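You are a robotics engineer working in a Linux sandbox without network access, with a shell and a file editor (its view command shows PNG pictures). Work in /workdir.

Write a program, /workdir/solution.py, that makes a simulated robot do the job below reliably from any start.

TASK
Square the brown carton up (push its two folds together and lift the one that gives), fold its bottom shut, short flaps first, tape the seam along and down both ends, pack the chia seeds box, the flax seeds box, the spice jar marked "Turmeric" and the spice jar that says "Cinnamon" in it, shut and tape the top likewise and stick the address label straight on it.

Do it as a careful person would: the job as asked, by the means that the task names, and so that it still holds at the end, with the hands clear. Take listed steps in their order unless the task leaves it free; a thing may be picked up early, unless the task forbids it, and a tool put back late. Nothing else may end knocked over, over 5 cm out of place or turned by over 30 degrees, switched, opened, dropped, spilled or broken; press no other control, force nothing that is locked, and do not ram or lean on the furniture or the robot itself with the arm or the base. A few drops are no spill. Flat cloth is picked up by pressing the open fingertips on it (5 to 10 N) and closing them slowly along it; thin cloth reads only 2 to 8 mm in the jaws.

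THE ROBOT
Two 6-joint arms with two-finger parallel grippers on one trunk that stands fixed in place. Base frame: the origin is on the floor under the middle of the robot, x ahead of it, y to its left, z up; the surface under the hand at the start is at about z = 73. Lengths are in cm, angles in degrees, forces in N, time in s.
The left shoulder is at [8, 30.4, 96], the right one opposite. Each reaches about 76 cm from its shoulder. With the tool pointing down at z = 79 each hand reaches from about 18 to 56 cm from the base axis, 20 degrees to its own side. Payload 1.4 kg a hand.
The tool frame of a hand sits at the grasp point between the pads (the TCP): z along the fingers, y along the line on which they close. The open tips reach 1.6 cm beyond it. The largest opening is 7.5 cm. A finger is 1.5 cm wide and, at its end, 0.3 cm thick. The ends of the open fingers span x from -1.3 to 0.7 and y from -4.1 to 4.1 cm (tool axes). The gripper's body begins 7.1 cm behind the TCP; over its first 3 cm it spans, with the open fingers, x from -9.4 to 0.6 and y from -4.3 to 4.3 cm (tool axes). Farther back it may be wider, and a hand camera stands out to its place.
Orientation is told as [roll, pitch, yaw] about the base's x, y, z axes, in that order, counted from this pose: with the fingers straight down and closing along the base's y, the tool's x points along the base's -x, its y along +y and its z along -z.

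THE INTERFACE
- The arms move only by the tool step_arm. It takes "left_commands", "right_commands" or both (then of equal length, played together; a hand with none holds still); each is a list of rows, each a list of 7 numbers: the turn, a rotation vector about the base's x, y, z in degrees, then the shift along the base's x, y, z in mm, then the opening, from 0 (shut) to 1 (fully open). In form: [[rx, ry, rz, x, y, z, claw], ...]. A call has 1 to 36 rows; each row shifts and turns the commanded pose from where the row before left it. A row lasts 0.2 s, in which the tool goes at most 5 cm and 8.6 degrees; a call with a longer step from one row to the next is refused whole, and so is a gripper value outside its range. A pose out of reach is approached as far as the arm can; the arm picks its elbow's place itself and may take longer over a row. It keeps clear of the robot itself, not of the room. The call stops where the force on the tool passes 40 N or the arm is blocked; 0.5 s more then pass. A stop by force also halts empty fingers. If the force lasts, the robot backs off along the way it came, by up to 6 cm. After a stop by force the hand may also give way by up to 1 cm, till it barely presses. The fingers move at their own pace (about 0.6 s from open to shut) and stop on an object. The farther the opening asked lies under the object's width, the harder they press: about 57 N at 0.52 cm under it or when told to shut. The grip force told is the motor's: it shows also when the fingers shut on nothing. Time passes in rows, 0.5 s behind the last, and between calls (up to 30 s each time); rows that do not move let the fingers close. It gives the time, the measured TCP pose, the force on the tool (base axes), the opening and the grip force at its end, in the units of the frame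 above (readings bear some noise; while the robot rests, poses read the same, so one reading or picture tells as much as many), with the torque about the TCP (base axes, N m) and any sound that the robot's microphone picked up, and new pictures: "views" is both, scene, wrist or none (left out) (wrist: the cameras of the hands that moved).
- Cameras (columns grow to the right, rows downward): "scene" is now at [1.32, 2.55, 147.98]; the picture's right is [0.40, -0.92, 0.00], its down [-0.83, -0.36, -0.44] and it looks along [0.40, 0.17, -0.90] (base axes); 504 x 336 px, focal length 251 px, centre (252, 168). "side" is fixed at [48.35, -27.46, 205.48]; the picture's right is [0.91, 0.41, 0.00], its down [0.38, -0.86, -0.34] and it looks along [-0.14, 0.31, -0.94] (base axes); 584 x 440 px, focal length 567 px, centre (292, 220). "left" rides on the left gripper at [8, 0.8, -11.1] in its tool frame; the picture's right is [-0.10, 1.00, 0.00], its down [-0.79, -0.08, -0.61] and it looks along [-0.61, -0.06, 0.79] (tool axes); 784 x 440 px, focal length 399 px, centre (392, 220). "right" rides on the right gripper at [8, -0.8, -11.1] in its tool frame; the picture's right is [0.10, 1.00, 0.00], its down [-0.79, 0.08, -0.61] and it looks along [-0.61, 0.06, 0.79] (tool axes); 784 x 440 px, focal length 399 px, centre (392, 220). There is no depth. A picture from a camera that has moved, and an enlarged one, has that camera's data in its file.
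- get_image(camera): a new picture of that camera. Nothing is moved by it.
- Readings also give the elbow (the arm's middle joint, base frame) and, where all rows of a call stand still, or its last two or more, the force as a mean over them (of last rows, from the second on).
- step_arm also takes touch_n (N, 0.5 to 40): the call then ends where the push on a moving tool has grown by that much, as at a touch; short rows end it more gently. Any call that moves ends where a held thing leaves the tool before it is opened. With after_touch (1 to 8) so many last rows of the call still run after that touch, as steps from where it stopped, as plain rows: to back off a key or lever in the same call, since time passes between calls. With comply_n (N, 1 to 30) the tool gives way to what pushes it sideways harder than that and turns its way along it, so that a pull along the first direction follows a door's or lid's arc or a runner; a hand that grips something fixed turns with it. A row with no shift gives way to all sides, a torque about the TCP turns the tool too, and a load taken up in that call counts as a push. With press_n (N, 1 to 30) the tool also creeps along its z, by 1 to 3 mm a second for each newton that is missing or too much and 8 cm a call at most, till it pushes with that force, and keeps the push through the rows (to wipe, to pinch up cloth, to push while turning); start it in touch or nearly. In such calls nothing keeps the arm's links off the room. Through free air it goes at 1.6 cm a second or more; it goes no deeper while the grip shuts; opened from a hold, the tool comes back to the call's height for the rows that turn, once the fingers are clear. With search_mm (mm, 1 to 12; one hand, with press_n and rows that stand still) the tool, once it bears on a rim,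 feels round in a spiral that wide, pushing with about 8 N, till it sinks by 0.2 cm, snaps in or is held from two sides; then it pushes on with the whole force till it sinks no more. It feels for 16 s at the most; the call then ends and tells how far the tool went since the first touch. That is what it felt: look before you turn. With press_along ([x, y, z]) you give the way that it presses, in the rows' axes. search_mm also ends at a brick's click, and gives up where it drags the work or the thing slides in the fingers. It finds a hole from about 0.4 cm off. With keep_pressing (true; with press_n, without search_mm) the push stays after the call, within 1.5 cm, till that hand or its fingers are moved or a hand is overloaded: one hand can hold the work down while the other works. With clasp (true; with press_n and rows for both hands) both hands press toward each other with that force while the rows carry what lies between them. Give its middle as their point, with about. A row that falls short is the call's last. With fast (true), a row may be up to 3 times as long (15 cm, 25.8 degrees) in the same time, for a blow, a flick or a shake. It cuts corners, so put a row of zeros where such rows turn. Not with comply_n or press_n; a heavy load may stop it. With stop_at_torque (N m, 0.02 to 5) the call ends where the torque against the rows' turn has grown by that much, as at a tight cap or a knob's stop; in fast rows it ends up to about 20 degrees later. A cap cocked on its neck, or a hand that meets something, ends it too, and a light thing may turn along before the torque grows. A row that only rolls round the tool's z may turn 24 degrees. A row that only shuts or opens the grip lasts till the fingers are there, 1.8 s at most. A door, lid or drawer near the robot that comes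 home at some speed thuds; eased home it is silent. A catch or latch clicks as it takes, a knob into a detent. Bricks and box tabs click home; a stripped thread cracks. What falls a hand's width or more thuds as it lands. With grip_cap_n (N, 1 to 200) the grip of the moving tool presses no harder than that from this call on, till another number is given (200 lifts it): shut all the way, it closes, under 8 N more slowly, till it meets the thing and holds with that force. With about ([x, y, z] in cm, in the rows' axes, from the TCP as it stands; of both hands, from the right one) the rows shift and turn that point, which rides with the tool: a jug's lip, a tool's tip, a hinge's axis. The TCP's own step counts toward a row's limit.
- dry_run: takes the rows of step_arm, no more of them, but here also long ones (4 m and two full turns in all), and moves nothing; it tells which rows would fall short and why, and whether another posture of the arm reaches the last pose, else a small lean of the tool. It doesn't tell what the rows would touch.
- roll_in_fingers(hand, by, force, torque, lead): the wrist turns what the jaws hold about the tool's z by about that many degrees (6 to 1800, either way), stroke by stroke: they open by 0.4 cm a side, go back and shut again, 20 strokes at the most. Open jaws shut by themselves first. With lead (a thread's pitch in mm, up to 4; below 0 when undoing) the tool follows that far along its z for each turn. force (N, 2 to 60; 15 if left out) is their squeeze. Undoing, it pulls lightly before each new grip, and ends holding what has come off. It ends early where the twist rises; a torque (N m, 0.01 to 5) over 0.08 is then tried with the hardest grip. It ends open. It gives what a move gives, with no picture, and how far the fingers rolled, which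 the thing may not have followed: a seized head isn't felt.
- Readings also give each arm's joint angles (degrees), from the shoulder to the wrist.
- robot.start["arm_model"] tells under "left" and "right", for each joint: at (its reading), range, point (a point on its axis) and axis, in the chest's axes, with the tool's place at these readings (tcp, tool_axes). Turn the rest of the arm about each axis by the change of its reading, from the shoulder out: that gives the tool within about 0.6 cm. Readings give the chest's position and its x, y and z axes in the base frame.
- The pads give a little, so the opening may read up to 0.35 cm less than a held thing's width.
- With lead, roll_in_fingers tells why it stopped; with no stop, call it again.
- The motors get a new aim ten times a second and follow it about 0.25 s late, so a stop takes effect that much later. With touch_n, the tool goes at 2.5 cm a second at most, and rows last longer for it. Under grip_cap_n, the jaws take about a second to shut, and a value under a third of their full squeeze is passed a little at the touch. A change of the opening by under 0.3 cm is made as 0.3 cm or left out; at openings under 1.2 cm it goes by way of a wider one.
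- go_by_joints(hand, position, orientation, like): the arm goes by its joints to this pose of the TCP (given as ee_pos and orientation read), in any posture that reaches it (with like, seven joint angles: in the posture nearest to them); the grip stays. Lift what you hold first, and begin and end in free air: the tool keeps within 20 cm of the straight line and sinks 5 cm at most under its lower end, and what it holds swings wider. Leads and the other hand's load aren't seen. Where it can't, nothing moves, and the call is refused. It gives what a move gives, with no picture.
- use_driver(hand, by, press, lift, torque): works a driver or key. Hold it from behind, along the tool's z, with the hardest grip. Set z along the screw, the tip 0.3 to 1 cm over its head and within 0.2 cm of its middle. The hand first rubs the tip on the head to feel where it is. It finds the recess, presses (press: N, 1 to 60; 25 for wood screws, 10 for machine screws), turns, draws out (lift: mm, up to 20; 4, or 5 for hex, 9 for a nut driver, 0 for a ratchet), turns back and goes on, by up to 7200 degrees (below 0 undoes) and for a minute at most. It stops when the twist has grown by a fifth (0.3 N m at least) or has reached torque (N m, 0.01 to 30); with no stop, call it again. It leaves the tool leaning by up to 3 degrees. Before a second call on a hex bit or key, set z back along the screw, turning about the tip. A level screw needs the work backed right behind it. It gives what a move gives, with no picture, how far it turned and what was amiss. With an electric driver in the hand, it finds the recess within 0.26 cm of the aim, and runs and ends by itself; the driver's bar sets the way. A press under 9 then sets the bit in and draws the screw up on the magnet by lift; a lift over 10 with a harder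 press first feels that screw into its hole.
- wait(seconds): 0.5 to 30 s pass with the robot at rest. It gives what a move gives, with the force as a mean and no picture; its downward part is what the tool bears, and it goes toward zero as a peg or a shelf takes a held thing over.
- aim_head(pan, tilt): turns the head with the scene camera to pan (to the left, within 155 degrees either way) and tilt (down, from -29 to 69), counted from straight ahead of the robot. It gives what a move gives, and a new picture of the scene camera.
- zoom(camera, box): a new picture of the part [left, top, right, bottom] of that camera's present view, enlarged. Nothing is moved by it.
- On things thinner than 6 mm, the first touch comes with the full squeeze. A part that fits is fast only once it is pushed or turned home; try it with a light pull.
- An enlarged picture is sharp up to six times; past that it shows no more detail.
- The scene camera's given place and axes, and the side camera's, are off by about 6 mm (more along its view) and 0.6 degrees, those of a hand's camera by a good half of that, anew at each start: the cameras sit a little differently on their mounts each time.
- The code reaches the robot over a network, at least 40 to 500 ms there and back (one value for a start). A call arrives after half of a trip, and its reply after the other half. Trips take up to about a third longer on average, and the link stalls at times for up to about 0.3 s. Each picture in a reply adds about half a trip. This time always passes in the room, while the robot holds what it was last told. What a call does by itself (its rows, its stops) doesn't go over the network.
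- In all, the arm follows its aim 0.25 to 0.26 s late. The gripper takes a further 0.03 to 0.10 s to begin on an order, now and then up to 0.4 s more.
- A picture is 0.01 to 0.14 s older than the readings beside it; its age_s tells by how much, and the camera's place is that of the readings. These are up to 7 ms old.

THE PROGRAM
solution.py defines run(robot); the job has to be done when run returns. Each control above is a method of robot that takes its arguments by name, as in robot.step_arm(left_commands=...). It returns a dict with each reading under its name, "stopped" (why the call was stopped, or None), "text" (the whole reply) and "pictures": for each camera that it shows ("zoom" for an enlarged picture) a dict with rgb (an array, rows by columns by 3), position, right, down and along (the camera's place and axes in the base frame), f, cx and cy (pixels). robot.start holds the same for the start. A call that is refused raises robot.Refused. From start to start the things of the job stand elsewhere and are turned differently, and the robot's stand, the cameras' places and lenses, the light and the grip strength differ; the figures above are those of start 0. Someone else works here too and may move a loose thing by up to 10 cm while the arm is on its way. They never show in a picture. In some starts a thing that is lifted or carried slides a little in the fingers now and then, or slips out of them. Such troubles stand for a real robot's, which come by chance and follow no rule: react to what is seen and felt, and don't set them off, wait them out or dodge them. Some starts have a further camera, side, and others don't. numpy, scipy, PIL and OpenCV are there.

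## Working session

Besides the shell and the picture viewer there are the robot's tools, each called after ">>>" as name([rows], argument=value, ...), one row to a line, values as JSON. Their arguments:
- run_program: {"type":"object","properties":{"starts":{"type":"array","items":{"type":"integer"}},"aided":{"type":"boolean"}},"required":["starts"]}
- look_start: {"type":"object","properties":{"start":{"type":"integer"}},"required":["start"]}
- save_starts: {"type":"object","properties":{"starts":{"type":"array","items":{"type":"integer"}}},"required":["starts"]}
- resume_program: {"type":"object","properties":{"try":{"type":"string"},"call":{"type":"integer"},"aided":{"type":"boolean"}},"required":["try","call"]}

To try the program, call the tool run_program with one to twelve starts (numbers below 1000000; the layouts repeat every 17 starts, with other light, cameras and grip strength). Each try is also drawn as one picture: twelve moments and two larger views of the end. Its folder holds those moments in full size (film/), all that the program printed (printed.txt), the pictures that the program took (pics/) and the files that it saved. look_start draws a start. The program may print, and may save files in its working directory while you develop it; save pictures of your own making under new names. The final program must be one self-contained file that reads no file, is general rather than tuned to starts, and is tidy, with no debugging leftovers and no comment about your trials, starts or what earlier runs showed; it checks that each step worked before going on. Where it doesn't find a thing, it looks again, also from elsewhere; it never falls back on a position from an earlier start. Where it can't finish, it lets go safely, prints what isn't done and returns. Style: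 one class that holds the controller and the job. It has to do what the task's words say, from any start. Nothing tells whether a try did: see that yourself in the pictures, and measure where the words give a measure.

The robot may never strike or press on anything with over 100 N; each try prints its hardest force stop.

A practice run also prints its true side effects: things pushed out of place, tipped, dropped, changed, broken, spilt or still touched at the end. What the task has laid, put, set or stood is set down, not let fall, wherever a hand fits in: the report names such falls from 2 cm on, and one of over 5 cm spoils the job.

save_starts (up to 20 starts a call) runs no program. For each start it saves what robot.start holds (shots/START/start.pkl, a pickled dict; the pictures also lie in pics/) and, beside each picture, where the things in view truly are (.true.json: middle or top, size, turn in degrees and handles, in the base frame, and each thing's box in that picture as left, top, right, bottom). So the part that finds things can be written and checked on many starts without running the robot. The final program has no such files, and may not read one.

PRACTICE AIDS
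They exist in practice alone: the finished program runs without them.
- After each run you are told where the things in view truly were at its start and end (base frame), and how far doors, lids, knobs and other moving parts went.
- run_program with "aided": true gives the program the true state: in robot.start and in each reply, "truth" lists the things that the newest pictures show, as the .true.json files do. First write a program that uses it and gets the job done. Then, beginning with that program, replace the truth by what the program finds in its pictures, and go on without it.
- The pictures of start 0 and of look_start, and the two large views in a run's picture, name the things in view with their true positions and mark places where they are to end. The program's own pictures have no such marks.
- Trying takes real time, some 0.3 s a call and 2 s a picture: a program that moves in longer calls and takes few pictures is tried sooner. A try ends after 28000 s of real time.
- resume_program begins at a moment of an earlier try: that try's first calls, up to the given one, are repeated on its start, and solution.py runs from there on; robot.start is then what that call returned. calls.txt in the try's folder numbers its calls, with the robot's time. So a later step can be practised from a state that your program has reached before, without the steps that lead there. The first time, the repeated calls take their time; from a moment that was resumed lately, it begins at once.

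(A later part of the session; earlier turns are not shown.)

>>> resume_program(try="087_start98", call=370, aided=true)

```text
start 98: the program ran to its end; ended at 1155 s after 39 calls; force stops 0; side effects: none; picture: runs/094_start98/film.png
truly, at the start (base frame, cm): brown carton middle [51.3, -6.9, 73.2], turned -70.0 degrees; chia seeds box middle [55.8, 38.9, 77.2], turned -172.0 degrees; brown carton inside top [47.3, -8.3, 79.8], turned -70.0 degrees; flax seeds box middle [45.1, 38.1, 77.2], turned 179.0 degrees; spice jar middle [55.0, 47.3, 77.0], turned -166.0 degrees; spice jar middle [44.5, 46.6, 77.0], turned 176.0 degrees; address label middle [51.3, 28.4, 81.0], turned -176.0 degrees; brown carton left bottom flap middle [43.1, -7.1, 73.8], turned to 0.0 degrees (shut 90.0, open 0.0); brown carton front bottom flap middle [43.6, -9.6, 73.2], turned to 0.0 degrees (shut 90.0, open 0.0); lid middle [44.5, 46.6, 79.9], turned 176.0 degrees; brown carton left wall middle [50.4, -4.5, 73.8], turned to 2.0 degrees (shut 90.0, open 0.0); brown carton back bottom flap middle [48.0, -21.8, 74.0], turned to 0.0 degrees (shut 90.0, open 0.0); brown carton left top flap middle [57.7, -1.9, 73.8], turned to 0.0 degrees (shut 90.0, open 0.0); lid middle [55.0, 47.3, 79.9], turned -166.0 degrees; label feeder middle [51.6, 24.6, 77.2], turned -176.0 degrees; brown carton front top flap middle [58.9, -4.1, 73.2], turned to 0.0 degrees (shut 90.0, open 0.0)
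truly, at the end (base frame, cm): brown carton middle [45.0, -11.6, 78.0], turned -99.0 degrees; chia seeds box middle [40.6, -14.8, 77.4], turned 171.0 degrees; brown carton inside top [38.5, -10.5, 73.8], turned -99.0 degrees; flax seeds box middle [45.1, 38.1, 77.2], turned 179.0 degrees; spice jar middle [55.0, 47.3, 77.0], turned -166.0 degrees; spice jar middle [44.5, 46.6, 77.0], turned 176.0 degrees; address label middle [51.3, 28.4, 81.0], turned -176.0 degrees; lid middle [44.5, 46.6, 79.9], turned 176.0 degrees; red tape gun middle [47.6, -47.2, 76.4], turned 36.0 degrees; parcel fittings tray middle [49.2, -45.1, 73.4], turned -86.0 degrees; lid middle [55.0, 47.3, 79.9], turned -166.0 degrees; brown carton right top flap middle [37.0, -19.6, 85.7], turned to 0.0 degrees (shut 90.0, open 0.0); brown carton right wall middle [37.0, -19.6, 78.0], turned to 89.9 degrees (shut 90.0, open 0.0)
truly, parts that move: brown carton left bottom flap turns from 90 (shut) to 0 (open) degrees: 0 at the start, 0 to 89.9 on the way, 89.9 at the end; brown carton front bottom flap turns from 90 (shut) to 0 (open) degrees: 0 at the start, 0 to 90.3 on the way, 90.2 at the end; brown carton left wall turns from 90 (shut) to 0 (open) degrees: 2 at the start, 2 to 89.9 on the way, 89.9 at the end; brown carton back bottom flap turns from 90 (shut) to 0 (open) degrees: 0 at the start, 0 to 90.3 on the way, 90.2 at the end; brown carton left top flap turns from 90 (shut) to 0 (open) degrees: 0 at the start, 0 to 0 on the way, -0 at the end; brown carton front top flap turns from 90 (shut) to 0 (open) degrees: 0 at the start, 0 to 0.5 on the way, 0.5 at the end; brown carton right top flap turns from 90 (shut) to 0 (open) degrees: 0 at the start, 0 to 0 on the way, 0 at the end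; brown carton right wall turns from 90 (shut) to 0 (open) degrees: 89.9 at the start, 89.9 to 89.9 on the way, 89.9 at the end
   chia seeds box True left 0.27 [-0.57 -0.   -0.82] [ 40.13 -14.56  73.7 ]
   check [-0.57 -0.4   1.19] 0.37 111.46
   steer [-0.01 -0.13  0.32] [ 0.32 -0.61  0.1 ]
   steer [-0.23 -0.01 -0.88] [0.   0.76 0.14]
   width 3.60 [ 0.14 -0.01  0.62]
[ 3.2  2.3 19. ] [(13, [41.3, -14.7, 94.7])][382]  C=[45.0, -11.6, 78.0] yaw -99.0 tilt 90 frontB=90 rightB=90 rightW=90
[ 3.2  2.3 19. ] [(13, [41.3, -14.7, 94.7])][385]  C=[45.0, -11.6, 78.0] yaw -99.0 tilt 90 frontB=90 rightB=90 rightW=90
   steer [-0.31 -0.19 -0.55] [0.58 0.67 0.08]
[ 3.5  1.8 13.9] [(9, [40.7, -14.9, 89.5])][388]  C=[45.0, -11.6, 78.0] yaw -99.0 tilt 90 frontB=90 rightB=90 rightW=90
   steer [0.15 0.12 0.22] [-0.57 -0.73 -0.18]
[ 3.4  1.9 10.3] [(8, [40.6, -14.9, 85.9])][391]  C=[45.0, -11.6, 78.0] yaw -99.0 tilt 90 frontB=90 rightB=90 rightW=90
   steer [ 0.06  0.05 -0.17] [ 0.39  0.19 -0.02]
[3.3 1.9 6.3] [(5, [40.5, -14.8, 81.8])][394]  C=[45.0, -11.6, 78.0] yaw -99.0 tilt 90 backB=90 frontB=90 rightB=90 rightW=90
   steer [ 0.03  0.01 -0.08] [0.13 0.21 0.21]
[3.3 1.9 3.6] [(4, [40.5, -14.6, 79.0])][397]  C=[45.0, -11.6, 78.0] yaw -99.0 tilt 90 backB=90 frontB=90 rightB=90 rightW=90
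   steer [-0.06  0.02  0.13] [ 0.02 -0.28  0.09]
[3.3 1.8 2.3] [(5, [40.4, -14.5, 77.7])][400]  C=[45.0, -11.6, 78.0] yaw -99.0 tilt 90 backB=90 frontB=90 leftB=90 rightB=90 rightW=90
   steer [ 0.03  0.03 -0.17] [-0.    0.09 -0.01]
[3.5 2.2 2.1] [(4, [40.8, -14.7, 77.6])][403]  C=[45.0, -11.6, 78.0] yaw -99.0 tilt 90 backB=90 frontB=90 leftB=90 rightB=90 rightW=90
   down [ 0.3  -0.24  0.9 ]
  m q=1.22 at [ 38.1 -10.8  78.2] yaw -99.4 skew 90 up [ 2. -1. -1. -1.] [408]  C=[45.0, -11.6, 78.0] yaw -99.0 tilt 90 rightW=90
   packed [3.9 2.9] -1.99 0.51
```

```bash
cd /workdir && cat > /tmp/e.py <<'E'
from tools.ed import sub
sub('src/k_pack.py',"""        self.steer(hand, [take[1], take[2]])
        self.grip(hand, 0, hold=7, grip_cap_n=20 if jar else 10)
""","""        self.steer(hand, [take[1], shift(1.3 * Z) @ take[2], take[2]])
        self.grip(hand, 0, hold=7, grip_cap_n=20 if jar else 16)
""")
sub('src/k_pack.py',"offset**2 / 6 + cost[last]","offset**2 / 10 + cost[last]")
E
PYTHONPATH=. python3 /tmp/e.py; ./from 087_start98 370 8 11
```

```text
(no output)
```

>>> resume_program(try="087_start98", call=370, aided=true)

```text
start 98: the program ran to its end; ended at 1712 s after 268 calls; force stops 0; side effects: none; picture: runs/095_start98/film.png
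truly, at the start (base frame, cm): brown carton middle [51.3, -6.9, 73.2], turned -70.0 degrees; chia seeds box middle [55.8, 38.9, 77.2], turned -172.0 degrees; brown carton inside top [47.3, -8.3, 79.8], turned -70.0 degrees; flax seeds box middle [45.1, 38.1, 77.2], turned 179.0 degrees; spice jar middle [55.0, 47.3, 77.0], turned -166.0 degrees; spice jar middle [44.5, 46.6, 77.0], turned 176.0 degrees; address label middle [51.3, 28.4, 81.0], turned -176.0 degrees; brown carton left bottom flap middle [43.1, -7.1, 73.8], turned to 0.0 degrees (shut 90.0, open 0.0); brown carton front bottom flap middle [43.6, -9.6, 73.2], turned to 0.0 degrees (shut 90.0, open 0.0); lid middle [44.5, 46.6, 79.9], turned 176.0 degrees; brown carton left wall middle [50.4, -4.5, 73.8], turned to 2.0 degrees (shut 90.0, open 0.0); brown carton back bottom flap middle [48.0, -21.8, 74.0], turned to 0.0 degrees (shut 90.0, open 0.0); brown carton left top flap middle [57.7, -1.9, 73.8], turned to 0.0 degrees (shut 90.0, open 0.0); lid middle [55.0, 47.3, 79.9], turned -166.0 degrees; label feeder middle [51.6, 24.6, 77.2], turned -176.0 degrees; brown carton front top flap middle [58.9, -4.1, 73.2], turned to 0.0 degrees (shut 90.0, open 0.0)
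truly, at the end (base frame, cm): brown carton middle [46.5, -11.7, 78.0], turned -96.0 degrees; chia seeds box middle [42.2, -14.6, 76.5], turned 84.0 degrees; brown carton inside top [39.9, -11.0, 73.8], turned -96.0 degrees; flax seeds box middle [43.0, -8.2, 77.4], turned 174.0 degrees; spice jar middle [31.6, 4.3, 76.5], turned -2.0 degrees; spice jar middle [44.5, 46.6, 77.0], turned 176.0 degrees; address label middle [51.3, 28.4, 81.0], turned -176.0 degrees; lid middle [44.5, 46.6, 79.9], turned 176.0 degrees; red tape gun middle [47.6, -47.2, 76.4], turned 36.0 degrees; parcel fittings tray middle [49.2, -45.1, 73.4], turned -86.0 degrees; brown carton right top flap middle [38.9, -20.1, 85.7], turned to 0.0 degrees (shut 90.0, open 0.0); brown carton right wall middle [38.9, -20.1, 78.0], turned to 89.9 degrees (shut 90.0, open 0.0)
truly, parts that move: brown carton left bottom flap turns from 90 (shut) to 0 (open) degrees: 0 at the start, 0 to 89.9 on the way, 89.8 at the end; brown carton front bottom flap turns from 90 (shut) to 0 (open) degrees: 0 at the start, 0 to 90.3 on the way, 90.2 at the end; brown carton left wall turns from 90 (shut) to 0 (open) degrees: 2 at the start, 2 to 89.9 on the way, 89.9 at the end; brown carton back bottom flap turns from 90 (shut) to 0 (open) degrees: 0 at the start, 0 to 90.3 on the way, 90.2 at the end; brown carton left top flap turns from 90 (shut) to 0 (open) degrees: 0 at the start, 0 to 0 on the way, -0 at the end; brown carton front top flap turns from 90 (shut) to 0 (open) degrees: 0 at the start, 0 to 0.5 on the way, 0.5 at the end; brown carton right top flap turns from 90 (shut) to 0 (open) degrees: 0 at the start, 0 to 0 on the way, 0 at the end; brown carton right wall turns from 90 (shut) to 0 (open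) degrees: 89.9 at the start, 89.9 to 89.9 on the way, 89.9 at the end
chia seeds box True left 0.55 [-0.64 -0. -0.77] [ 40. -14.4 73.7]
width 3.58 [ 0.04 -0.03 -0.17]
[381] STOP ["left joints allow a turn about the tool's z of: [120.0, -110.0]", 'stopped in row 8 (left hand): the held thing left the tool; the commanded pose is now the 
left now [6.9, 21.2, 0.0, 88.9, 17.3, 102.8, 4.1] F [2.0, 0.9, 1.5]
[382] in ['pack', 'carry_goods', 'travel', 'move', 'follow', 'send', 'send']
TROUBLE an arm was stopped: stopped in row 8 (left hand): the held thing left the tool; the commanded pose is now the measured one
SEARCH q=1.32 at [ 38.1 -10.7 78.2] yaw -99.5 skew 90 up [ 2. -1. -0. -0.] [396] C=[45.0, -11.6, 78.0] yaw -99.0 tilt 90 rightW=90
chia seeds box False left 0.82 [-0.26 -0. -0.97] [31. 6. 73.]
width 3.52 [-0.36 0.1 -0.63]
down [ 0.07 0.01 -0.08]
chia seeds box 1 left 0.21 [-0.5 -0. -0.87] [ 40.06 -14.51 73.7 ]
width 3.50 [-0.02 -0. -0.11]
down [-0. -0.06 -0.02]
m q=1.26 at [ 38.1 -10.8 78.2] yaw -99.1 skew 90 up [ 2. -1. -1. -1.] [435] C=[45.0, -11.6, 78.0] yaw -99.0 tilt 90 rightW=90
packed [3.5 0.87] -2.76 0.50
m q=1.24 at [ 38.3 -10.8 78.2] yaw -99.0 skew 90 up [ 2. -1. 0. -2.] [451] C=[45.2, -11.6, 78.0] yaw -99.0 tilt 90 rightW=90
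packed [3.4 0.71] 0.37 0.52
m q=1.24 at [ 39.6 -11.2 78.2] yaw -96.0 skew 90 up [ 2. -1. -1. -2.] [467] C=[46.5, -11.7, 78.0] yaw -96.0 tilt 90 rightW=90
packed [3.1 1. ] -1.60 0.50
[468] 08packchiaseedbox t=1316 real=164 cpu=25
flax seeds box True left 0.48 [-0.57 -0. -0.82] [42.29 -8.14 73.7 ]
width 3.52 [-0.01 0.03 -0.15]
down [ 0.06 -0.08 -0.16]
m q=1.21 at [ 39.5 -11.2 78.2] yaw -95.9 skew 90 up [ 2. -1. -1. -3.] [490] C=[46.5, -11.7, 78.0] yaw -96.0 tilt 90 rightW=90
packed [-3.12 2.86] -0.51 0.59
[491] 09packflaxseedbox t=1367 real=205 cpu=28
turmeric jar False left 1.00 [-0.26 -0. -0.97] [31. 6. 73.]
width 3.80 [-0.1 -0.13 -0.34]
down [-0.02 0.07 -0.26]
[507] in ['pack', 'best_plan', 'best', 'best']
TROUBLE found no way to pack the turmeric jar
SEARCH q=1.26 at [ 39.6 -11.2 78.2] yaw -96.0 skew 90 up [ 1. -1. 0. -0.] [521] C=[46.5, -11.7, 78.0] yaw -96.0 tilt 90 rightW=90
turmeric jar False right 1.00 [-0.26 -0. -0.97] [31. 4. 73.]
width 3.83 [ 0.01 0. -0.17]
```

```bash
cd /workdir && sed -n '/^def slab/,/^def goods_load/p' src/b_models.py; grep -n "JARS\|GOODS_HEIGHT\|PACKET_SIZE\|goods_solid\|place_of\|model_of\|THINGS" src/*.py | grep -v "^src/k_pack\|^src/b_models" | cut -c1-190; sed -n '/^def outline/,/^def /p;/^def cylinder/,/^def /p;/^def ring/,/^def /p' src/*.py | head -50; ls runs/095_start98/pics | grep png | head -12 | tr '\n' ' '
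```

```text
def slab(frame, size, height):
    return box(frame, (-size[0] / 2, -size[1] / 2, 0), (size[0] / 2, size[1] / 2, height))


def tray_model(values):
    return outline([slab(standing(*values), TRAY_SIZE, .9)])


def packet_model(values, floor=TRAY_FLOOR):
    return outline([slab(standing(*values, floor), np.subtract(PACKET_SIZE, .2), GOODS_HEIGHT - .1)])


def jar_model(values, floor=TRAY_FLOOR):
    frame = standing(*values[:2], 0, floor)
    return joined(drum(frame, JAR_RADIUS, .1, 4.6), drum(frame, 1.95, 5.5, 7.3))


def goods_solid(jar, frame):
    return slab(frame, (4.1, 4.1) if jar else PACKET_SIZE, GOODS_HEIGHT)


def goods_load(jar, grip):
src/c_control.py:93:            solids['packed'] = [goods_solid(name in JARS, self.carton['frame'] @ place) for name, place in self.packed.items()]
src/f_survey.py:66:    def place_of(self, name):
src/f_survey.py:71:    def model_of(self, name, near):
src/f_survey.py:73:        return lambda values: THINGS[name][2](values, floor)
src/f_survey.py:77:        self.solids[name] = (self.model_of(name, values)(values)[1] if name == 'label'
src/f_survey.py:78:                             else [goods_solid(name in JARS, self.place_of(name))])
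src/f_survey.py:82:        level, tone, model, yaws = THINGS[name]
src/f_survey.py:96:        others = [solid for other in (*THINGS, 'card') if other != name for solid in self.solids.get(other, [])]
src/f_survey.py:107:            values, quality = fit_model([dict(picture, solids=others)], self.model_of(name, points[i]),
src/f_survey.py:132:        self.find_things(THINGS, picture)
src/f_survey.py:152:        others = [solid for name in (*THINGS, 'tape gun') for solid in self.solids[name]]
src/f_survey.py:226:        picture['solids'] = [solid for other in (*THINGS, 'tape gun') if other != name for solid in self.solids[other]]
src/g_open.py:160:        goods = [solid for name in THINGS for solid in self.solids[name]]
src/l_label.py:19:        label = self.place_of('label') @ shift(FEEDER_HEIGHT * Z)
src/m_job.py:76:        self.find_things([name for name in THINGS if name not in self.packed and not (name == 'label' and peeled)], picture)
def outline(solids):
    """Boxes as a model to fit: their edges and themselves."""
    solids = list(solids)
    return np.concatenate([box_edges(solid) for solid in solids]), solids


def drum(frame, radius, low, high):
def ring_edges(frame, centre, radius, count=24):
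    angles = np.linspace(0, 360, count + 1)
    points = apply(frame, centre + radius * (1.004 * np.outer(cos(angles), X) + np.outer(sin(angles), Y)))
    return np.stack([points[:-1], points[1:]], 1)


def hidden(eye, points, solids, balls=None):
424_scene.png 428_left.png 429_zoom.png 440_zoom.png 441_zoom.png 442_zoom.png 443_zoom.png 444_zoom.png 445_zoom.png 446_zoom.png 447_zoom.png 448_zoom.png 
```

```bash
cd /workdir && wc -l src/*.py && cat src/k_pack.py
```

```text
   272 src/a_geometry.py
   228 src/b_models.py
   246 src/b_vision.py
   312 src/c_control.py
    82 src/d_capture.py
    95 src/e_calibrate.py
   242 src/f_survey.py
   202 src/g_open.py
   170 src/h_carry.py
   131 src/i_fold.py
    94 src/j_gun.py
   157 src/j_tape.py
   135 src/k_pack.py
   120 src/l_label.py
   115 src/m_job.py
     4 src/z_run.py
  2605 total

    # ------------------------------------------------------------ packing

    def check_thing(self, name, hand):
        """Looks at a thing with the head and with a hand close to it. Returns the shift from where it was thought to be."""
        known, model = self.things[name], self.model_of(name, self.things[name])
        others = self.obstacles([name, 'table', 'trays', 'robot', 'room'])
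        pictures = [dict(picture, solids=others) for picture in (self.hand_picture(hand), self.look(corners(self.solids[name][0])))]
        values, quality = fit_model(pictures, model, known, (.6, .6, 4), (.4, .2, .1, .05))
        seen = sum(edge_points(picture, model, known, .05)[2] for picture in pictures)
        self.note('check', values - known, quality, seen)
        if seen > 12 and quality < .2 * seen / (seen + 10):
            raise Trouble(f'the {name} is no longer where it was')
        return np.r_[(values - known)[:2], 0] * (seen > 12)

    def goods_plan(self, hand, name, lean, offset, lowered, obstacles, cost):
        """How a hand takes one of the goods with a grip and lowers it through one of some rows of poses."""
        jar = name in JARS
        fingers = -sin(lean) * X - cos(lean) * Z
        grip = tool(fingers, X, offset * X + (GOODS_HEIGHT - 1) * Z + .9 * fingers)
        frames = self.place_of(name) @ turn(Z, np.arange(0, 360, 15 if jar else 180))
        takes = shift(np.outer([7, 4.4, 0], Z)) @ (frames @ grip)[:, None]
        taking = self.rate(hand, takes, self.obstacles([name]), opening=6.2, other=())
        self.load[hand] = goods_load(jar, grip)
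        lowering = self.rate(hand, lowered @ grip, obstacles, opening=4.6, other=())
        self.load[hand] = None
        first = np.argmax(taking - abs(self.solve(hand, takes[:, -1])[0][:, 5]) / 500)
        last = np.argmax(lowering - cost)
        return {'rating': min(taking[first], lowering[last]), 'hand': hand, 'grip': grip, 'take': takes[first],
                'lowering': lowering[last], 'lowered': lowered[last], 'cost': abs(lean - 15) / 200 + offset**2 / 10 + cost[last]}

    def packing_plans(self, name):
        """Ways to stand one of the goods in its place in the carton. Over the flaps it may be tilted for more reach."""
        jar = name in JARS
        heading, inset, tilt = grid([-90, -80, -102, -115] if jar else [-90], [0, .25], [0, 15, 28, 40])
        along, across = PLACES[name]
        places = carton_top(self.carton) @ standing(along - np.sign(along) * inset, across, heading, -HEIGHT)
        lifts, shares = np.array([HEIGHT + FLAP + 1.2, 13, 9, 5, 2.5, 0]), np.array([1, .85, .65, .45, .28, .12])
        obstacles = self.obstacles(['table', name] + [('lower', wall) for wall in range(4)])
        plans = []
        for hand, side in SIDE.items():
            axis = np.cross(unit((places[0, :3, 3] - (6, 30 * side, 0)) * (1, 1, 0)), Z)
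            lowered = (shift(np.outer(lifts, Z) + places[:, None, :3, 3]) @ turn(axis, np.outer(tilt, shares), 6.5 * Z)
                       @ pose(places[:, None, :3, :3]))
            plans += [self.goods_plan(hand, name, lean, offset, lowered, obstacles, tilt / 500 + inset / 2)
                      for lean, offset in zip(*grid(np.arange(0, 41, 5), [0] if jar else [1.1, 1.5, 2]))]
        return plans

    def nearing_plans(self, name, packer):
        """Ways to stand one of the goods on a free spot from which a hand can pack it."""
        x, y = grid(np.arange(self.table_edge + 4, 60, 1.), np.arange(-25, 45, 1.))
        points = np.column_stack([x, y, 0 * x + TABLE + 5])
        tray, half = self.solids['trays'][0]
        off_rim = abs(box_distance(points, (tray, half + 99 * Z)))
        room = np.min([box_distance(points, solid) for solid in self.obstacles(['table', 'trays', 'robot', name])], 0)
        offsets = points - (6, 30 * SIDE[packer], 0)
        radius, heading = np.hypot(*offsets.T[:2]), np.degrees(np.arctan2(offsets[:, 1], offsets[:, 0]))
        in_carton = np.linalg.norm(points - self.carton['frame'][:3, 3], axis=1) < 15
        cost = np.maximum(radius - 38, 30 - radius) + 9 * (np.maximum(6 - room, 0) + np.maximum(4 - off_rim, 0) + 9 * in_carton)
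        index, twist = grid(np.argsort(cost + np.hypot(x - self.things[name][0], y - self.things[name][1]) / 3)[:36:3],
                            np.arange(0, 360, 15) if name in JARS else [0, 180, 15, 195, -15, 165])
        frames = standing(x[index], y[index], heading[index] + twist, self.floor_at(x[index], y[index]))
        obstacles = self.obstacles(['table', 'trays', name])
        return [self.goods_plan(hand, name, lean, 0, shift(np.outer([8, 2.5, 0], Z)) @ frames[:, None], obstacles, cost[index] / 50)
                for hand in SIDE for lean in range(-45, 46, 15)]

    def pack(self, name):
        """Takes one of the goods and stands it in the carton, by way of a handier spot if need be."""
        for attempt in range(2):
            plans = self.packing_plans(name)
            direct = attempt or max(plan['rating'] for plan in plans) > .15
            if not direct:
                plans = self.nearing_plans(name, max(plans, key=lambda plan: plan['lowering'])['hand'])
            plan = self.best_plan('pack the ' + name, plans)
            self.note(name, direct, plan['hand'], plan['rating'], plan['grip'][:3, 2], plan['lowered'][-1, :3, 3])
            self.carry_goods(name, plan['hand'], plan['grip'], plan['take'], plan['lowered'])
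            if direct:
                self.packed[name], self.solids[name] = np.linalg.inv(self.carton['frame']) @ plan['lowered'][-1], []
                self.check_packed(name, plan['hand'])
                self.settle_packet(name, plan)
                return

    def check_packed(self, name, hand):
        """Takes the hand away and measures the carton and, if the head can see it, the thing just put in."""
        self.park(hand)
        self.check_carton(skew=0, flaps=3)
        if name not in JARS:
            place = self.carton['frame'] @ self.packed[name]
            picture = dict(self.look(corners(goods_solid(False, place))), solids=carton_solids(self.carton))
            guesses = [(*apply(place, offset * X)[:2], yaw_of(place)) for offset in np.arange(-.8, 3, .8)]
            values, quality = fit_best([picture], lambda v: packet_model(v, place[2, 3]), guesses, (.5, .5, 4), blurs=(.35, .18, .08))
            self.note('packed', apply(np.linalg.inv(self.carton['frame']), np.r_[values[:2], 0])[:2], values[2] - yaw_of(place), quality)
            if quality > .2:
                self.packed[name] = np.linalg.inv(self.carton['frame']) @ standing(*values, place[2, 3])

    def settle_packet(self, name, plan):
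        """Slides a packet towards the far wall if it has come down so near that the jar in front of it would not fit."""
        hand, planned = plan['hand'], plan['lowered']
        for _ in range(2):
            short = PLACES[name][1] - self.packed[name][1, 3]
            if short < .4:
                return
            ahead = short * self.carton['frame'][:3, 1]
            moved_by = (self.carton['frame'] @ self.packed[name] - planned[-1])[:3, 3] * (1, 1, 0)
            way = shift(moved_by + .7 * ahead) @ planned @ plan['grip']
            self.travel(hand, way[0], 5.4, hold=1)
            correction = self.steer(hand, way, step=1.2)
            self.grip(hand, 0, hold=7, grip_cap_n=10)
            pushed = shift(ahead + .1 * Z) @ way[-1] @ correction
            self.move(hand, pushing(pushed, ahead / short), step=.4, hold=3)
            self.move(hand, pushed, opening=self.width(hand) + 1, hold=3)
            self.move(hand, *way[-2::-1][:4], hold=0)
            self.packed[name] = shift(short * Y) @ self.packed[name]
            self.check_packed(name, hand)

    def carry_goods(self, name, hand, grip, take, lowered):
        jar, way = name in JARS, lowered @ grip
        self.park(OTHER[hand])
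        self.travel(hand, take[1], 6.2, hold=2)
        take = shift(self.check_thing(name, hand)) @ take
        self.steer(hand, [take[1], shift(1.3 * Z) @ take[2], take[2]])
        self.grip(hand, 0, hold=7, grip_cap_n=20 if jar else 16)
        self.note('width', self.width(hand), self.fingertip(hand) - apply(take[2], TIP * Z))
        if not 3.1 < self.width(hand) < 4.4:
            raise Trouble('did not get hold of the ' + name)
        self.load[hand], self.solids[name] = dict(goods_load(jar, grip), name=name, taken=take[2]), []
        self.move(hand, take[0], step=1.2, hold=0)
        self.travel(hand, way[0], hold=1)
        correction = self.steer(hand, [*way[:-1], shift(.9 * Z) @ way[-1]], step=1.2)
        self.move(hand, shift(-.2 * Z) @ way[-1] @ correction, step=.5, hold=2)
        self.note('down', self.fingertip(hand) - apply(way[-1], TIP * Z))
        self.load[hand], self.solids[name] = None, [goods_solid(jar, lowered[-1])]
        self.things[name] = np.r_[lowered[-1, :2, 3], yaw_of(lowered[-1])]
        self.move(hand, way[-1] @ correction, opening=self.width(hand) + 1, hold=3)
        self.move(hand, *way[-2::-1][:4], hold=0)
```

```bash
cd /workdir && cat src/f_survey.py && cat src/m_job.py src/z_run.py
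```

```text
    # ------------------------------------------------------------ finding things

    def take_tone_of_wood(self, picture):
        image = top_view(picture, table_grid((24, -70), (72, 45), .5, TABLE))
        self.wood = np.nanmedian(image[abs(image[..., 1] - np.nanpercentile(image[..., 1], 30)) < .06], 0)

    def find_furniture(self, picture):
        """The trays, the table's near edge and the card that stands behind the goods."""
        points = table_grid((16, -80), (80, 60), .5, TABLE + .3)
        image = top_view(picture, points)
        paleness = self.paleness(image)
        wooden = cv2.morphologyEx((abs(paleness) < .35).astype(np.uint8), cv2.MORPH_OPEN, np.ones((3, 3)))
        self.table_edge = np.median(points[wooden.argmax(0), 0, 0][abs(points[0, :, 1] + 18) < 20])
        on_table = np.isfinite(paleness) & (points[..., 0] > self.table_edge)
        places = best_places(np.where(on_table, (abs(paleness - .1) > .45) - .5, -.3), points, TRAY_SIZE, 6, 1.5)
        fits = [fit_model([picture], tray_model, place, (1.5, 1.5, 4)) for place in places if 25 < place[0] < 64]
        self.solids['trays'] = []
        for side in (1, -1):
            values, quality = max((fit for fit in fits if side * (fit[0][1] + 18) > 0), key=lambda f: f[1], default=(0, 0))
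            if quality < .25:
                raise Trouble('did not find the trays')
            self.solids['trays'] += tray_model(values)[1]
        off_trays = np.min([box_distance(points, tray) for tray in self.solids['trays']], 0) > 1
        bright = (paleness > .7) & (image[..., 0] > self.wood[0] - .1) & off_trays & (abs(points[..., 1] - 12) < 18)
        bright = cv2.morphologyEx((bright & (points[..., 0] > 50)).astype(np.uint8), cv2.MORPH_OPEN, np.ones((3, 3)))
        foot = points[bright.argmax(0), np.arange(bright.shape[1])][bright.any(0)]
        self.solids['card'] = []
        if len(foot) > 20:
            half = len(foot) // 2
            steps = foot[half:2 * half] - foot[:half]
            slope = np.median(steps[:, 0] / steps[:, 1])
            frame = standing(np.median(foot[:, 0] - slope * foot[:, 1]), 0, -math.degrees(math.atan(slope)))
            self.solids['card'] = [box(frame, (-.5, foot[0, 1] - 3, 0), (25, 50, 30))]

    def find_flat_carton(self, picture):
        self.take_tone_of_wood(picture)
        points = table_grid((18, -60), (76, 20), .4, TABLE + .8)
        paleness = self.paleness(top_view(picture, points))
        evidence = np.where(paleness > .65, -.1, paleness.clip(-.2, .4))
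        guesses = [(x - WIDTH / 2 * cos(yaw - half_turn), y - WIDTH / 2 * sin(yaw - half_turn), yaw - half_turn)
                   for x, y, yaw in best_places(evidence, points, (LENGTH + WIDTH, HEIGHT + 2 * FLAP), 2)
                   for half_turn in (0, 180)]
        values, quality = fit_best([picture], lambda v: outline(carton_solids(lying_carton(*v, 2))), guesses,
                                   (1, 1, 4), keep=2)
        if quality < .2:
            raise Trouble('did not find the carton')
        self.carton = lying_carton(*values, 2)

    def find_gun(self, picture):
        points = table_grid((18, -80), (76, -20), .4, GUN_LEVEL)
        orange = (self.paleness(top_view(picture, points)) < -.6).astype(np.float32)
        (x, y, _), = best_places(orange, points, (11, 11), 1, yaws=[0])
        guesses = [(*(x, y) - apply(turn(Z, yaw), ROLL)[:2], yaw) for yaw in range(-60, 61, 12)]
        values, quality = fit_best([picture], lying_gun_model, guesses, (1.5, 1.5, 5))
        if quality < .35:
            raise Trouble('did not find the tape gun')
        self.things['tape gun'] = values
        self.solids['tape gun'] = gun_solids(standing(*values, GUN_LEVEL))

    def floor_at(self, x, y):
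        """The level on which things stand at these places."""
        points = np.stack(np.broadcast_arrays(x, y, TRAY_FLOOR), -1)
        return np.where(box_distance(points.reshape(-1, 3), self.solids['trays'][0]) < 0, TRAY_FLOOR, TABLE).reshape(np.shape(x))

    def place_of(self, name):
        """A frame in the middle of a thing's foot."""
        x, y, yaw = self.things[name]
        return standing(x, y, yaw, self.floor_at(x, y))

    def model_of(self, name, near):
        floor = self.floor_at(*near[:2])
        return lambda values: THINGS[name][2](values, floor)

    def note_thing(self, name, values):
        self.things[name] = values
        self.solids[name] = (self.model_of(name, values)(values)[1] if name == 'label'
                             else [goods_solid(name in JARS, self.place_of(name))])

    def find_thing(self, name, picture):
        """Looks for one of the goods, or for the label, around their tray and around where it was last."""
        level, tone, model, yaws = THINGS[name]
        tray = self.solids['trays'][0]
        middle = tray[0][:2, 3]
        last = self.things.get(name, middle)[:2]
        points = table_grid(np.minimum(middle - 28, last - 11), np.maximum(middle + 28, last + 11), .5, level)
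        off_tray = box_distance(points * (1, 1, 0) + TABLE * Z, tray)
        image = cv2.GaussianBlur(top_view(picture, points), (0, 0), 1.4)
        bare_tray = (off_tray < .1) & (abs(self.paleness(image) - 1) < .3)
        if not bare_tray.any():
            raise Trouble('did not find the ' + name)
        searched = (off_tray < 6) | (np.linalg.norm(points[..., :2] - last, axis=-1) < 11)
        points, image = points[searched], image[searched] - np.median(image[bare_tray], 0)
        washed_out = np.outer([1, .8, .6], tone)[:, None]
        likeness = -.5 * np.nan_to_num(np.linalg.norm((image - washed_out) * (.4, 1, 2), axis=-1).min(0), nan=1)
        others = [solid for other in (*THINGS, 'card') if other != name for solid in self.solids.get(other, [])]
        for solid in others + [box(self.carton['frame'], (-10, -7, -12), (10, 7, 12))] * bool(self.carton['skew'] > 50):
            likeness[box_distance(points - Z, solid) < 1] = -1
        points, likeness = points[likeness > -.3], likeness[likeness > -.3]
        if not len(points):
            raise Trouble('did not find the ' + name)
        scores = np.array([scan(picture, model, np.r_[middle, yaw], points - (*middle, level)) for yaw in yaws]) + likeness
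        found = []
        for _ in range(4):
            k, i = np.unravel_index(scores.argmax(), scores.shape)
            scores[abs(wrap(np.subtract(yaws, yaws[k]), len(yaws) * 15))[:, None] + 20 * np.linalg.norm(points - points[i], axis=1) < 45] = -9
            values, quality = fit_model([dict(picture, solids=others)], self.model_of(name, points[i]),
                                        (*points[i, :2], yaws[k]), (.6, .6, 8), (.3, .15, .08))
            found.append((quality + likeness[i], values))
        quality, values = max(found, key=lambda fit: fit[0])
        if quality < .1:
            raise Trouble('did not find the ' + name)
        self.note_thing(name, values)

    def survey(self):
        """Looks the table over, calibrates cameras and arms, and finds everything."""
        self.head = self.call('aim_head', pan=-5, tilt=63)['pictures']['scene']
        self.park()
        reference = self.overview()
        self.search(self.find_flat_carton, reference, WORK_SPOT)
        views = self.hand_views('left', WORK_SPOT) + self.hand_views('right', WORK_SPOT)
        self.calibrate(reference, views)
        self.find_all(seen_from(reference, camera_pose(reference) @ self.head_error))
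        self.solids['unknown'] = []
        self.calibrate(reference, views, self.touch_table('left') + self.touch_table('right'))
        self.find_all(self.overview())

    def find_all(self, picture):
        self.search(self.find_flat_carton, picture, WORK_SPOT)
        self.find_furniture(picture)
        self.search(self.find_gun, picture, self.solids['trays'][1][0][:3, 3])
        self.find_things(THINGS, picture)

    def find_things(self, names, picture):
        for name in names:
            self.search(lambda view: self.find_thing(name, view), picture, self.solids['trays'][0][0][:3, 3])

    def look(self, points, scale=3):
        """A picture of the points from the head that knows what hides them."""
        balls = [self.balls(hand, self.hand_angles(hand), self.width(hand)) for hand in SIDE]
        return dict(self.photo(points, scale), balls=tuple(np.concatenate(part) for part in zip(*balls)))

    def clear_view(self, points):
        """Takes the arms out of the head's sight of the points."""
        for hand in SIDE:
            centres, radii = self.balls(hand)
            if hidden(self.head['position'], points, [], (centres, radii + 1.5)).any():
                self.park(hand)

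    def for_carton(self, picture):
        """The picture with what else stands in it, and a likeness for each pixel: 1 for card or tape, -1 for the table."""
        others = [solid for name in (*THINGS, 'tape gun') for solid in self.solids[name]]
        image = cv2.GaussianBlur(tones(picture['rgb']), (0, 0), 1)
        likeness = np.interp(self.paleness(image), (-.8, -.55, -.4, .08, .2, .62, .8), (1, 0, -1, -1, 1, 1, -.1))
        likeness *= np.interp(image[..., 0] - np.median(image[..., 0]), (-1, -.5), (0, 1))
        likeness = cv2.morphologyEx(likeness.astype(np.float32), cv2.MORPH_OPEN, np.ones((4, 4)))
        off_table = box(np.eye(4), (10, -90, TABLE - .1), (self.table_edge + .5, 60, TABLE))
        return dict(picture, solids=others, likeness=likeness * uncovered(picture) * ~silhouette(picture, [off_table, *others]))

    @staticmethod
    def fit_carton(picture, carton, reach=2., turned=4., skew=3., flaps=0.):
        """Corrects a state's pose, skew and upper flaps, which may be off by so much. Returns how well it fits, and it."""
        def changed(values):
            return dict(moved(carton, (*values[:2], 0), values[2]), skew=carton['skew'] + values[3],
                        upper=carton['upper'] + values[4:])

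        def model(values):
            return outline(carton_solids(changed(values)))

        steps = np.arange(-2 * reach, 2 * reach + .1, .6)
        offsets = np.column_stack(grid(steps, steps, [0]))
        guesses = []
        for yaw in np.linspace(-2, 2, 2 * int(turned / 2) + 1) * turned:
            scores = scan(picture, model, np.r_[0, 0, yaw, np.zeros(5)], offsets)
            guess = np.r_[offsets[scores.argmax(), :2], yaw, np.zeros(5)]
            guesses.append((scores.max() + overlap(picture, model(guess)[1]) / 2, guess))
        guesses = [guess for _, guess in sorted(guesses, key=lambda guess: -guess[0])[:3]] + [np.zeros(8)]
        spread = np.r_[.8, .8, 3, skew, np.broadcast_to(0 if carton.get('taped') else flaps, 4)] + .01
        values, _ = fit_best([picture], model, guesses, spread, keep=2)
        doubt = 0
        for wall in () if carton.get('taped') else (uppermost(carton),) if lying(carton) else (NEAR, FAR):
            angle = flute_angle(picture, changed(values), wall)
            if angle is not None and (angle < -12 or not lying(carton)):
                values[4 + wall], spread[4 + wall] = angle - carton['upper'][wall], .01
            elif not lying(carton) and changed(values)['upper'][wall] < 65:
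                doubt += .08
        values, quality = fit_model([picture], model, values, spread / 8, (.08,))
        return quality + overlap(picture, model(values)[1]) - doubt, changed(values)

    def find_carton(self, *states):
        """Searches the table for the carton, which is in one of some states or in a variant of them."""
        self.park()
        picture = self.for_carton(self.look(corners(box(np.eye(4), (18, -46, TABLE), (72, 16, TABLE + 20)))))
        coarse, guesses = shrunk(picture, 3), []
        for state in itertools.chain(*map(variants, states)):
            state = moved(state, (WORK_SPOT - state['frame'][:3, 3]) * (1, 1, 0))
            state = moved(state, slide_over(coarse, carton_solids(state)))
            turns = [moved(state, yaw=yaw) for yaw in range(-90, 90, 10)]
            turns = [moved(turned, slide_over(coarse, carton_solids(turned))) for turned in turns]
            guesses += sorted(((overlap(coarse, carton_solids(turned)), turned) for turned in turns), key=lambda g: -g[0])[:2]
        fits = [self.fit_carton(picture, guess, .6, 2.5, 7 * (guess['lower'].min() < 80),
                                12 * (guess['upper'] < 85) * (not lying(guess)))
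                for _, guess in sorted(guesses, key=lambda guess: -guess[0])[:8]]
        quality, carton = max(fits, key=lambda fit: fit[0])
        self.note('SEARCH', quality, carton)
        if quality < .9:
            raise Trouble('lost sight of the carton')
        self.carton = carton

    def check_carton(self, *others, **spreads):
        """Measures the carton. If it is not as expected it is searched for, also in other states."""
        points = np.concatenate([corners(solid) for solid in carton_solids(self.carton)])
        self.clear_view(points)
        picture = self.for_carton(self.look(points + (points - points.mean(0)) * .25))
        quality, carton = self.fit_carton(picture, self.carton, **spreads)
        self.note('m', quality, carton)
        if quality > (1.25 if lying(carton) else 1.04):
            self.carton = carton
        else:
            self.find_carton(self.carton, *others)

    def confirm(self, name, solids, model):
        """Makes sure, with the hands already near, that a thing has not been moved. Returns the picture."""
        picture = self.look(np.concatenate([corners(solid) for solid in solids]))
        picture['balls'] = picture['balls'][0], picture['balls'][1] + .3
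        picture['solids'] = [solid for other in (*THINGS, 'tape gun') if other != name for solid in self.solids[other]]
        _, quality = fit_model([picture], lambda v: model(shift((*v, 0))), (0, 0), (.3, .3), (.18, .08))
        seen = edge_points(picture, model, np.eye(4), .08)[2]
        self.note('confirm', name, quality * (seen + 10) / (seen + 1e-9), int(seen))
        if seen > 60 and quality < .12 * seen / (seen + 10):
            raise Trouble(f'the {name} is no longer where it was')
        return picture

    def confirm_carton(self):
        def model(change):
            return outline(carton_solids(dict(self.carton, frame=change @ self.carton['frame'])))

        solids = carton_solids(self.carton)
        share = overlap(self.for_carton(self.confirm('carton', solids, model)), solids)
        self.note('overlap', share)
        if share < .35:
            raise Trouble('the carton is no longer where it was')

    # ------------------------------------------------------------ the job

    def set_upright(self, place):
        """Stands the lying carton up at a place."""
        for _ in range(3):
            if not lying(self.carton):
                return
            if abs(self.carton['skew'] - 90) > 12:
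                self.square_up()
            self.align_carton()
            before = self.carton
            self.stand_up(*self.free_place(*place))
            self.check_carton(before, flaps=5)
        raise Trouble('the carton does not stand')

    def lay_over(self):
        """Tips the carton, whose upper end is taped shut, on to its side."""
        for _ in range(3):
            if lying(self.carton):
                return
            self.face_carton(-70)
            self.place_carton(*self.free_place(*TAPING_PLACE[:2], np.clip(yaw_of(self.carton['frame']), -95, -47)))
            before = self.carton
            self.tumble_carton(49.5, self.free_place(46, -16, -90)[1])
            self.check_carton(before, skew=0)
        raise Trouble('the carton does not tip over')

    def back_off(self, hand):
        """Lets go of a flap and draws the hand a little away from all that it is near."""
        frame = self.aim[hand][0]
        if not self.load[hand] and self.opening[hand] == 0 and self.width(hand) > .1:
            self.grip(hand, min(self.width(hand) + 1.5, FULL_OPENING))
        directions = unit([Z, Z - frame[:3, 2], .2 * Z - frame[:3, 2], Z - X, Z + Y, Z - Y])
        ways = shift(directions[:, None] * np.array([1, 2.5, 4, 6])[:, None]) @ frame
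        angles, margin = self.solve(hand, ways)
        room = np.minimum(self.clearance(hand, angles, self.obstacles()), 2).mean(1)
        if room.max() < 2 and margin.min(1).max() > 0:
            self.move(hand, *ways[np.argmax(room - 9 * (margin.min(1) < 0))], step=1.2)

    def put_down(self, hand):
        """Sets what a hand holds back where it was taken; the label stays in the fingers."""
        name = self.load[hand]['name']
        if name == 'tape gun':
            self.lay_gun(self.gun_rest)
        elif name != 'label':
            down = self.load[hand]['taken']
            self.travel(hand, shift(6 * Z) @ down)
            self.move(hand, down, step=.8, hold=2)
            self.load[hand] = None
            self.grip(hand, 6.2)
            self.note_thing(name, self.things[name])
            self.move(hand, shift(7 * Z) @ down)

    def free_hands(self):
        """Stops all pushing, sets down what the hands hold and parks them."""
        self.follow({hand: [self.hand_pose(hand)] for hand in SIDE}, step=3)
        for hand in SIDE:
            if self.load[hand] and self.load[hand]['name'] != 'label' and self.width(hand) < 1:
                self.load[hand] = None
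        for hand in sorted(SIDE, key=lambda hand: bool(self.load[hand])):
            self.back_off(hand)
        for hand in sorted(SIDE, key=lambda hand: bool(self.load[hand])):
            if self.load[hand]:
                self.put_down(hand)
            self.park(hand)

    def recover(self):
        """Frees the hands and looks where everything is now."""
        self.free_hands()
        if self.solids['unknown']:
            return
        picture = self.overview()
        self.take_tone_of_wood(picture)
        peeled = self.label_plan and self.label_plan['peeled']
        self.find_things([name for name in THINGS if name not in self.packed and not (name == 'label' and peeled)], picture)
        self.search(self.find_gun, picture, self.solids['trays'][1][0][:3, 3])
        may_tip = self.carton['skew'] > 75 if lying(self.carton) else self.carton['upper'].min() > 80 and not self.packed
        self.find_carton(self.carton, *[tipped(self.carton, *WORK_SPOT[:2])] * bool(may_tip))

    def steps(self):
        def closing(end):
            return [(f'fold the short {end} flaps', self.shut_short_flaps), (f'fold the long {end} flaps', self.shut_long_flaps),
                    (f'tape the {end}', self.tape_shut)]

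        return [('look the table over', self.survey), ('square the carton up', self.square_up),
                ('stand the carton bottom up', lambda: self.set_upright(FOLDING_PLACE)), *closing('bottom'),
                ('tip the carton over', self.lay_over), ('stand the carton upright', lambda: self.set_upright(PACKING_PLACE)),
                *((f'pack the {name}', lambda name=name: self.pack(name)) for name in PLACES), *closing('top'),
                ('stick the label on', self.stick_label), ('put the tape gun back', self.return_gun),
                ('take the hands away', self.park)]

    def insist(self, step):
        """Tries a step a few times. Returns None once it has worked, else what went wrong."""
        for attempt in range(5):
            self.whim = .12 * attempt
            try:
                if attempt:
                    self.recover()
                step()
                return None
            except (Trouble, self.robot.Refused, ArithmeticError, LookupError, ValueError, cv2.error) as error:
                trouble = str(error)
                self.note('TROUBLE', trouble)
        return trouble

    def do_job(self):
        steps = self.steps()
        for index, (_, step) in enumerate(steps):
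            trouble = self.insist(step)
            if trouble:
                self.insist(self.free_hands)
                print(f'Gave up: {trouble}. Not done:', ', '.join(name for name, _ in steps[index:]))
                return
        print('The carton is packed, taped and labelled.')


def run(robot):
    CartonPacker(robot).do_job()
```

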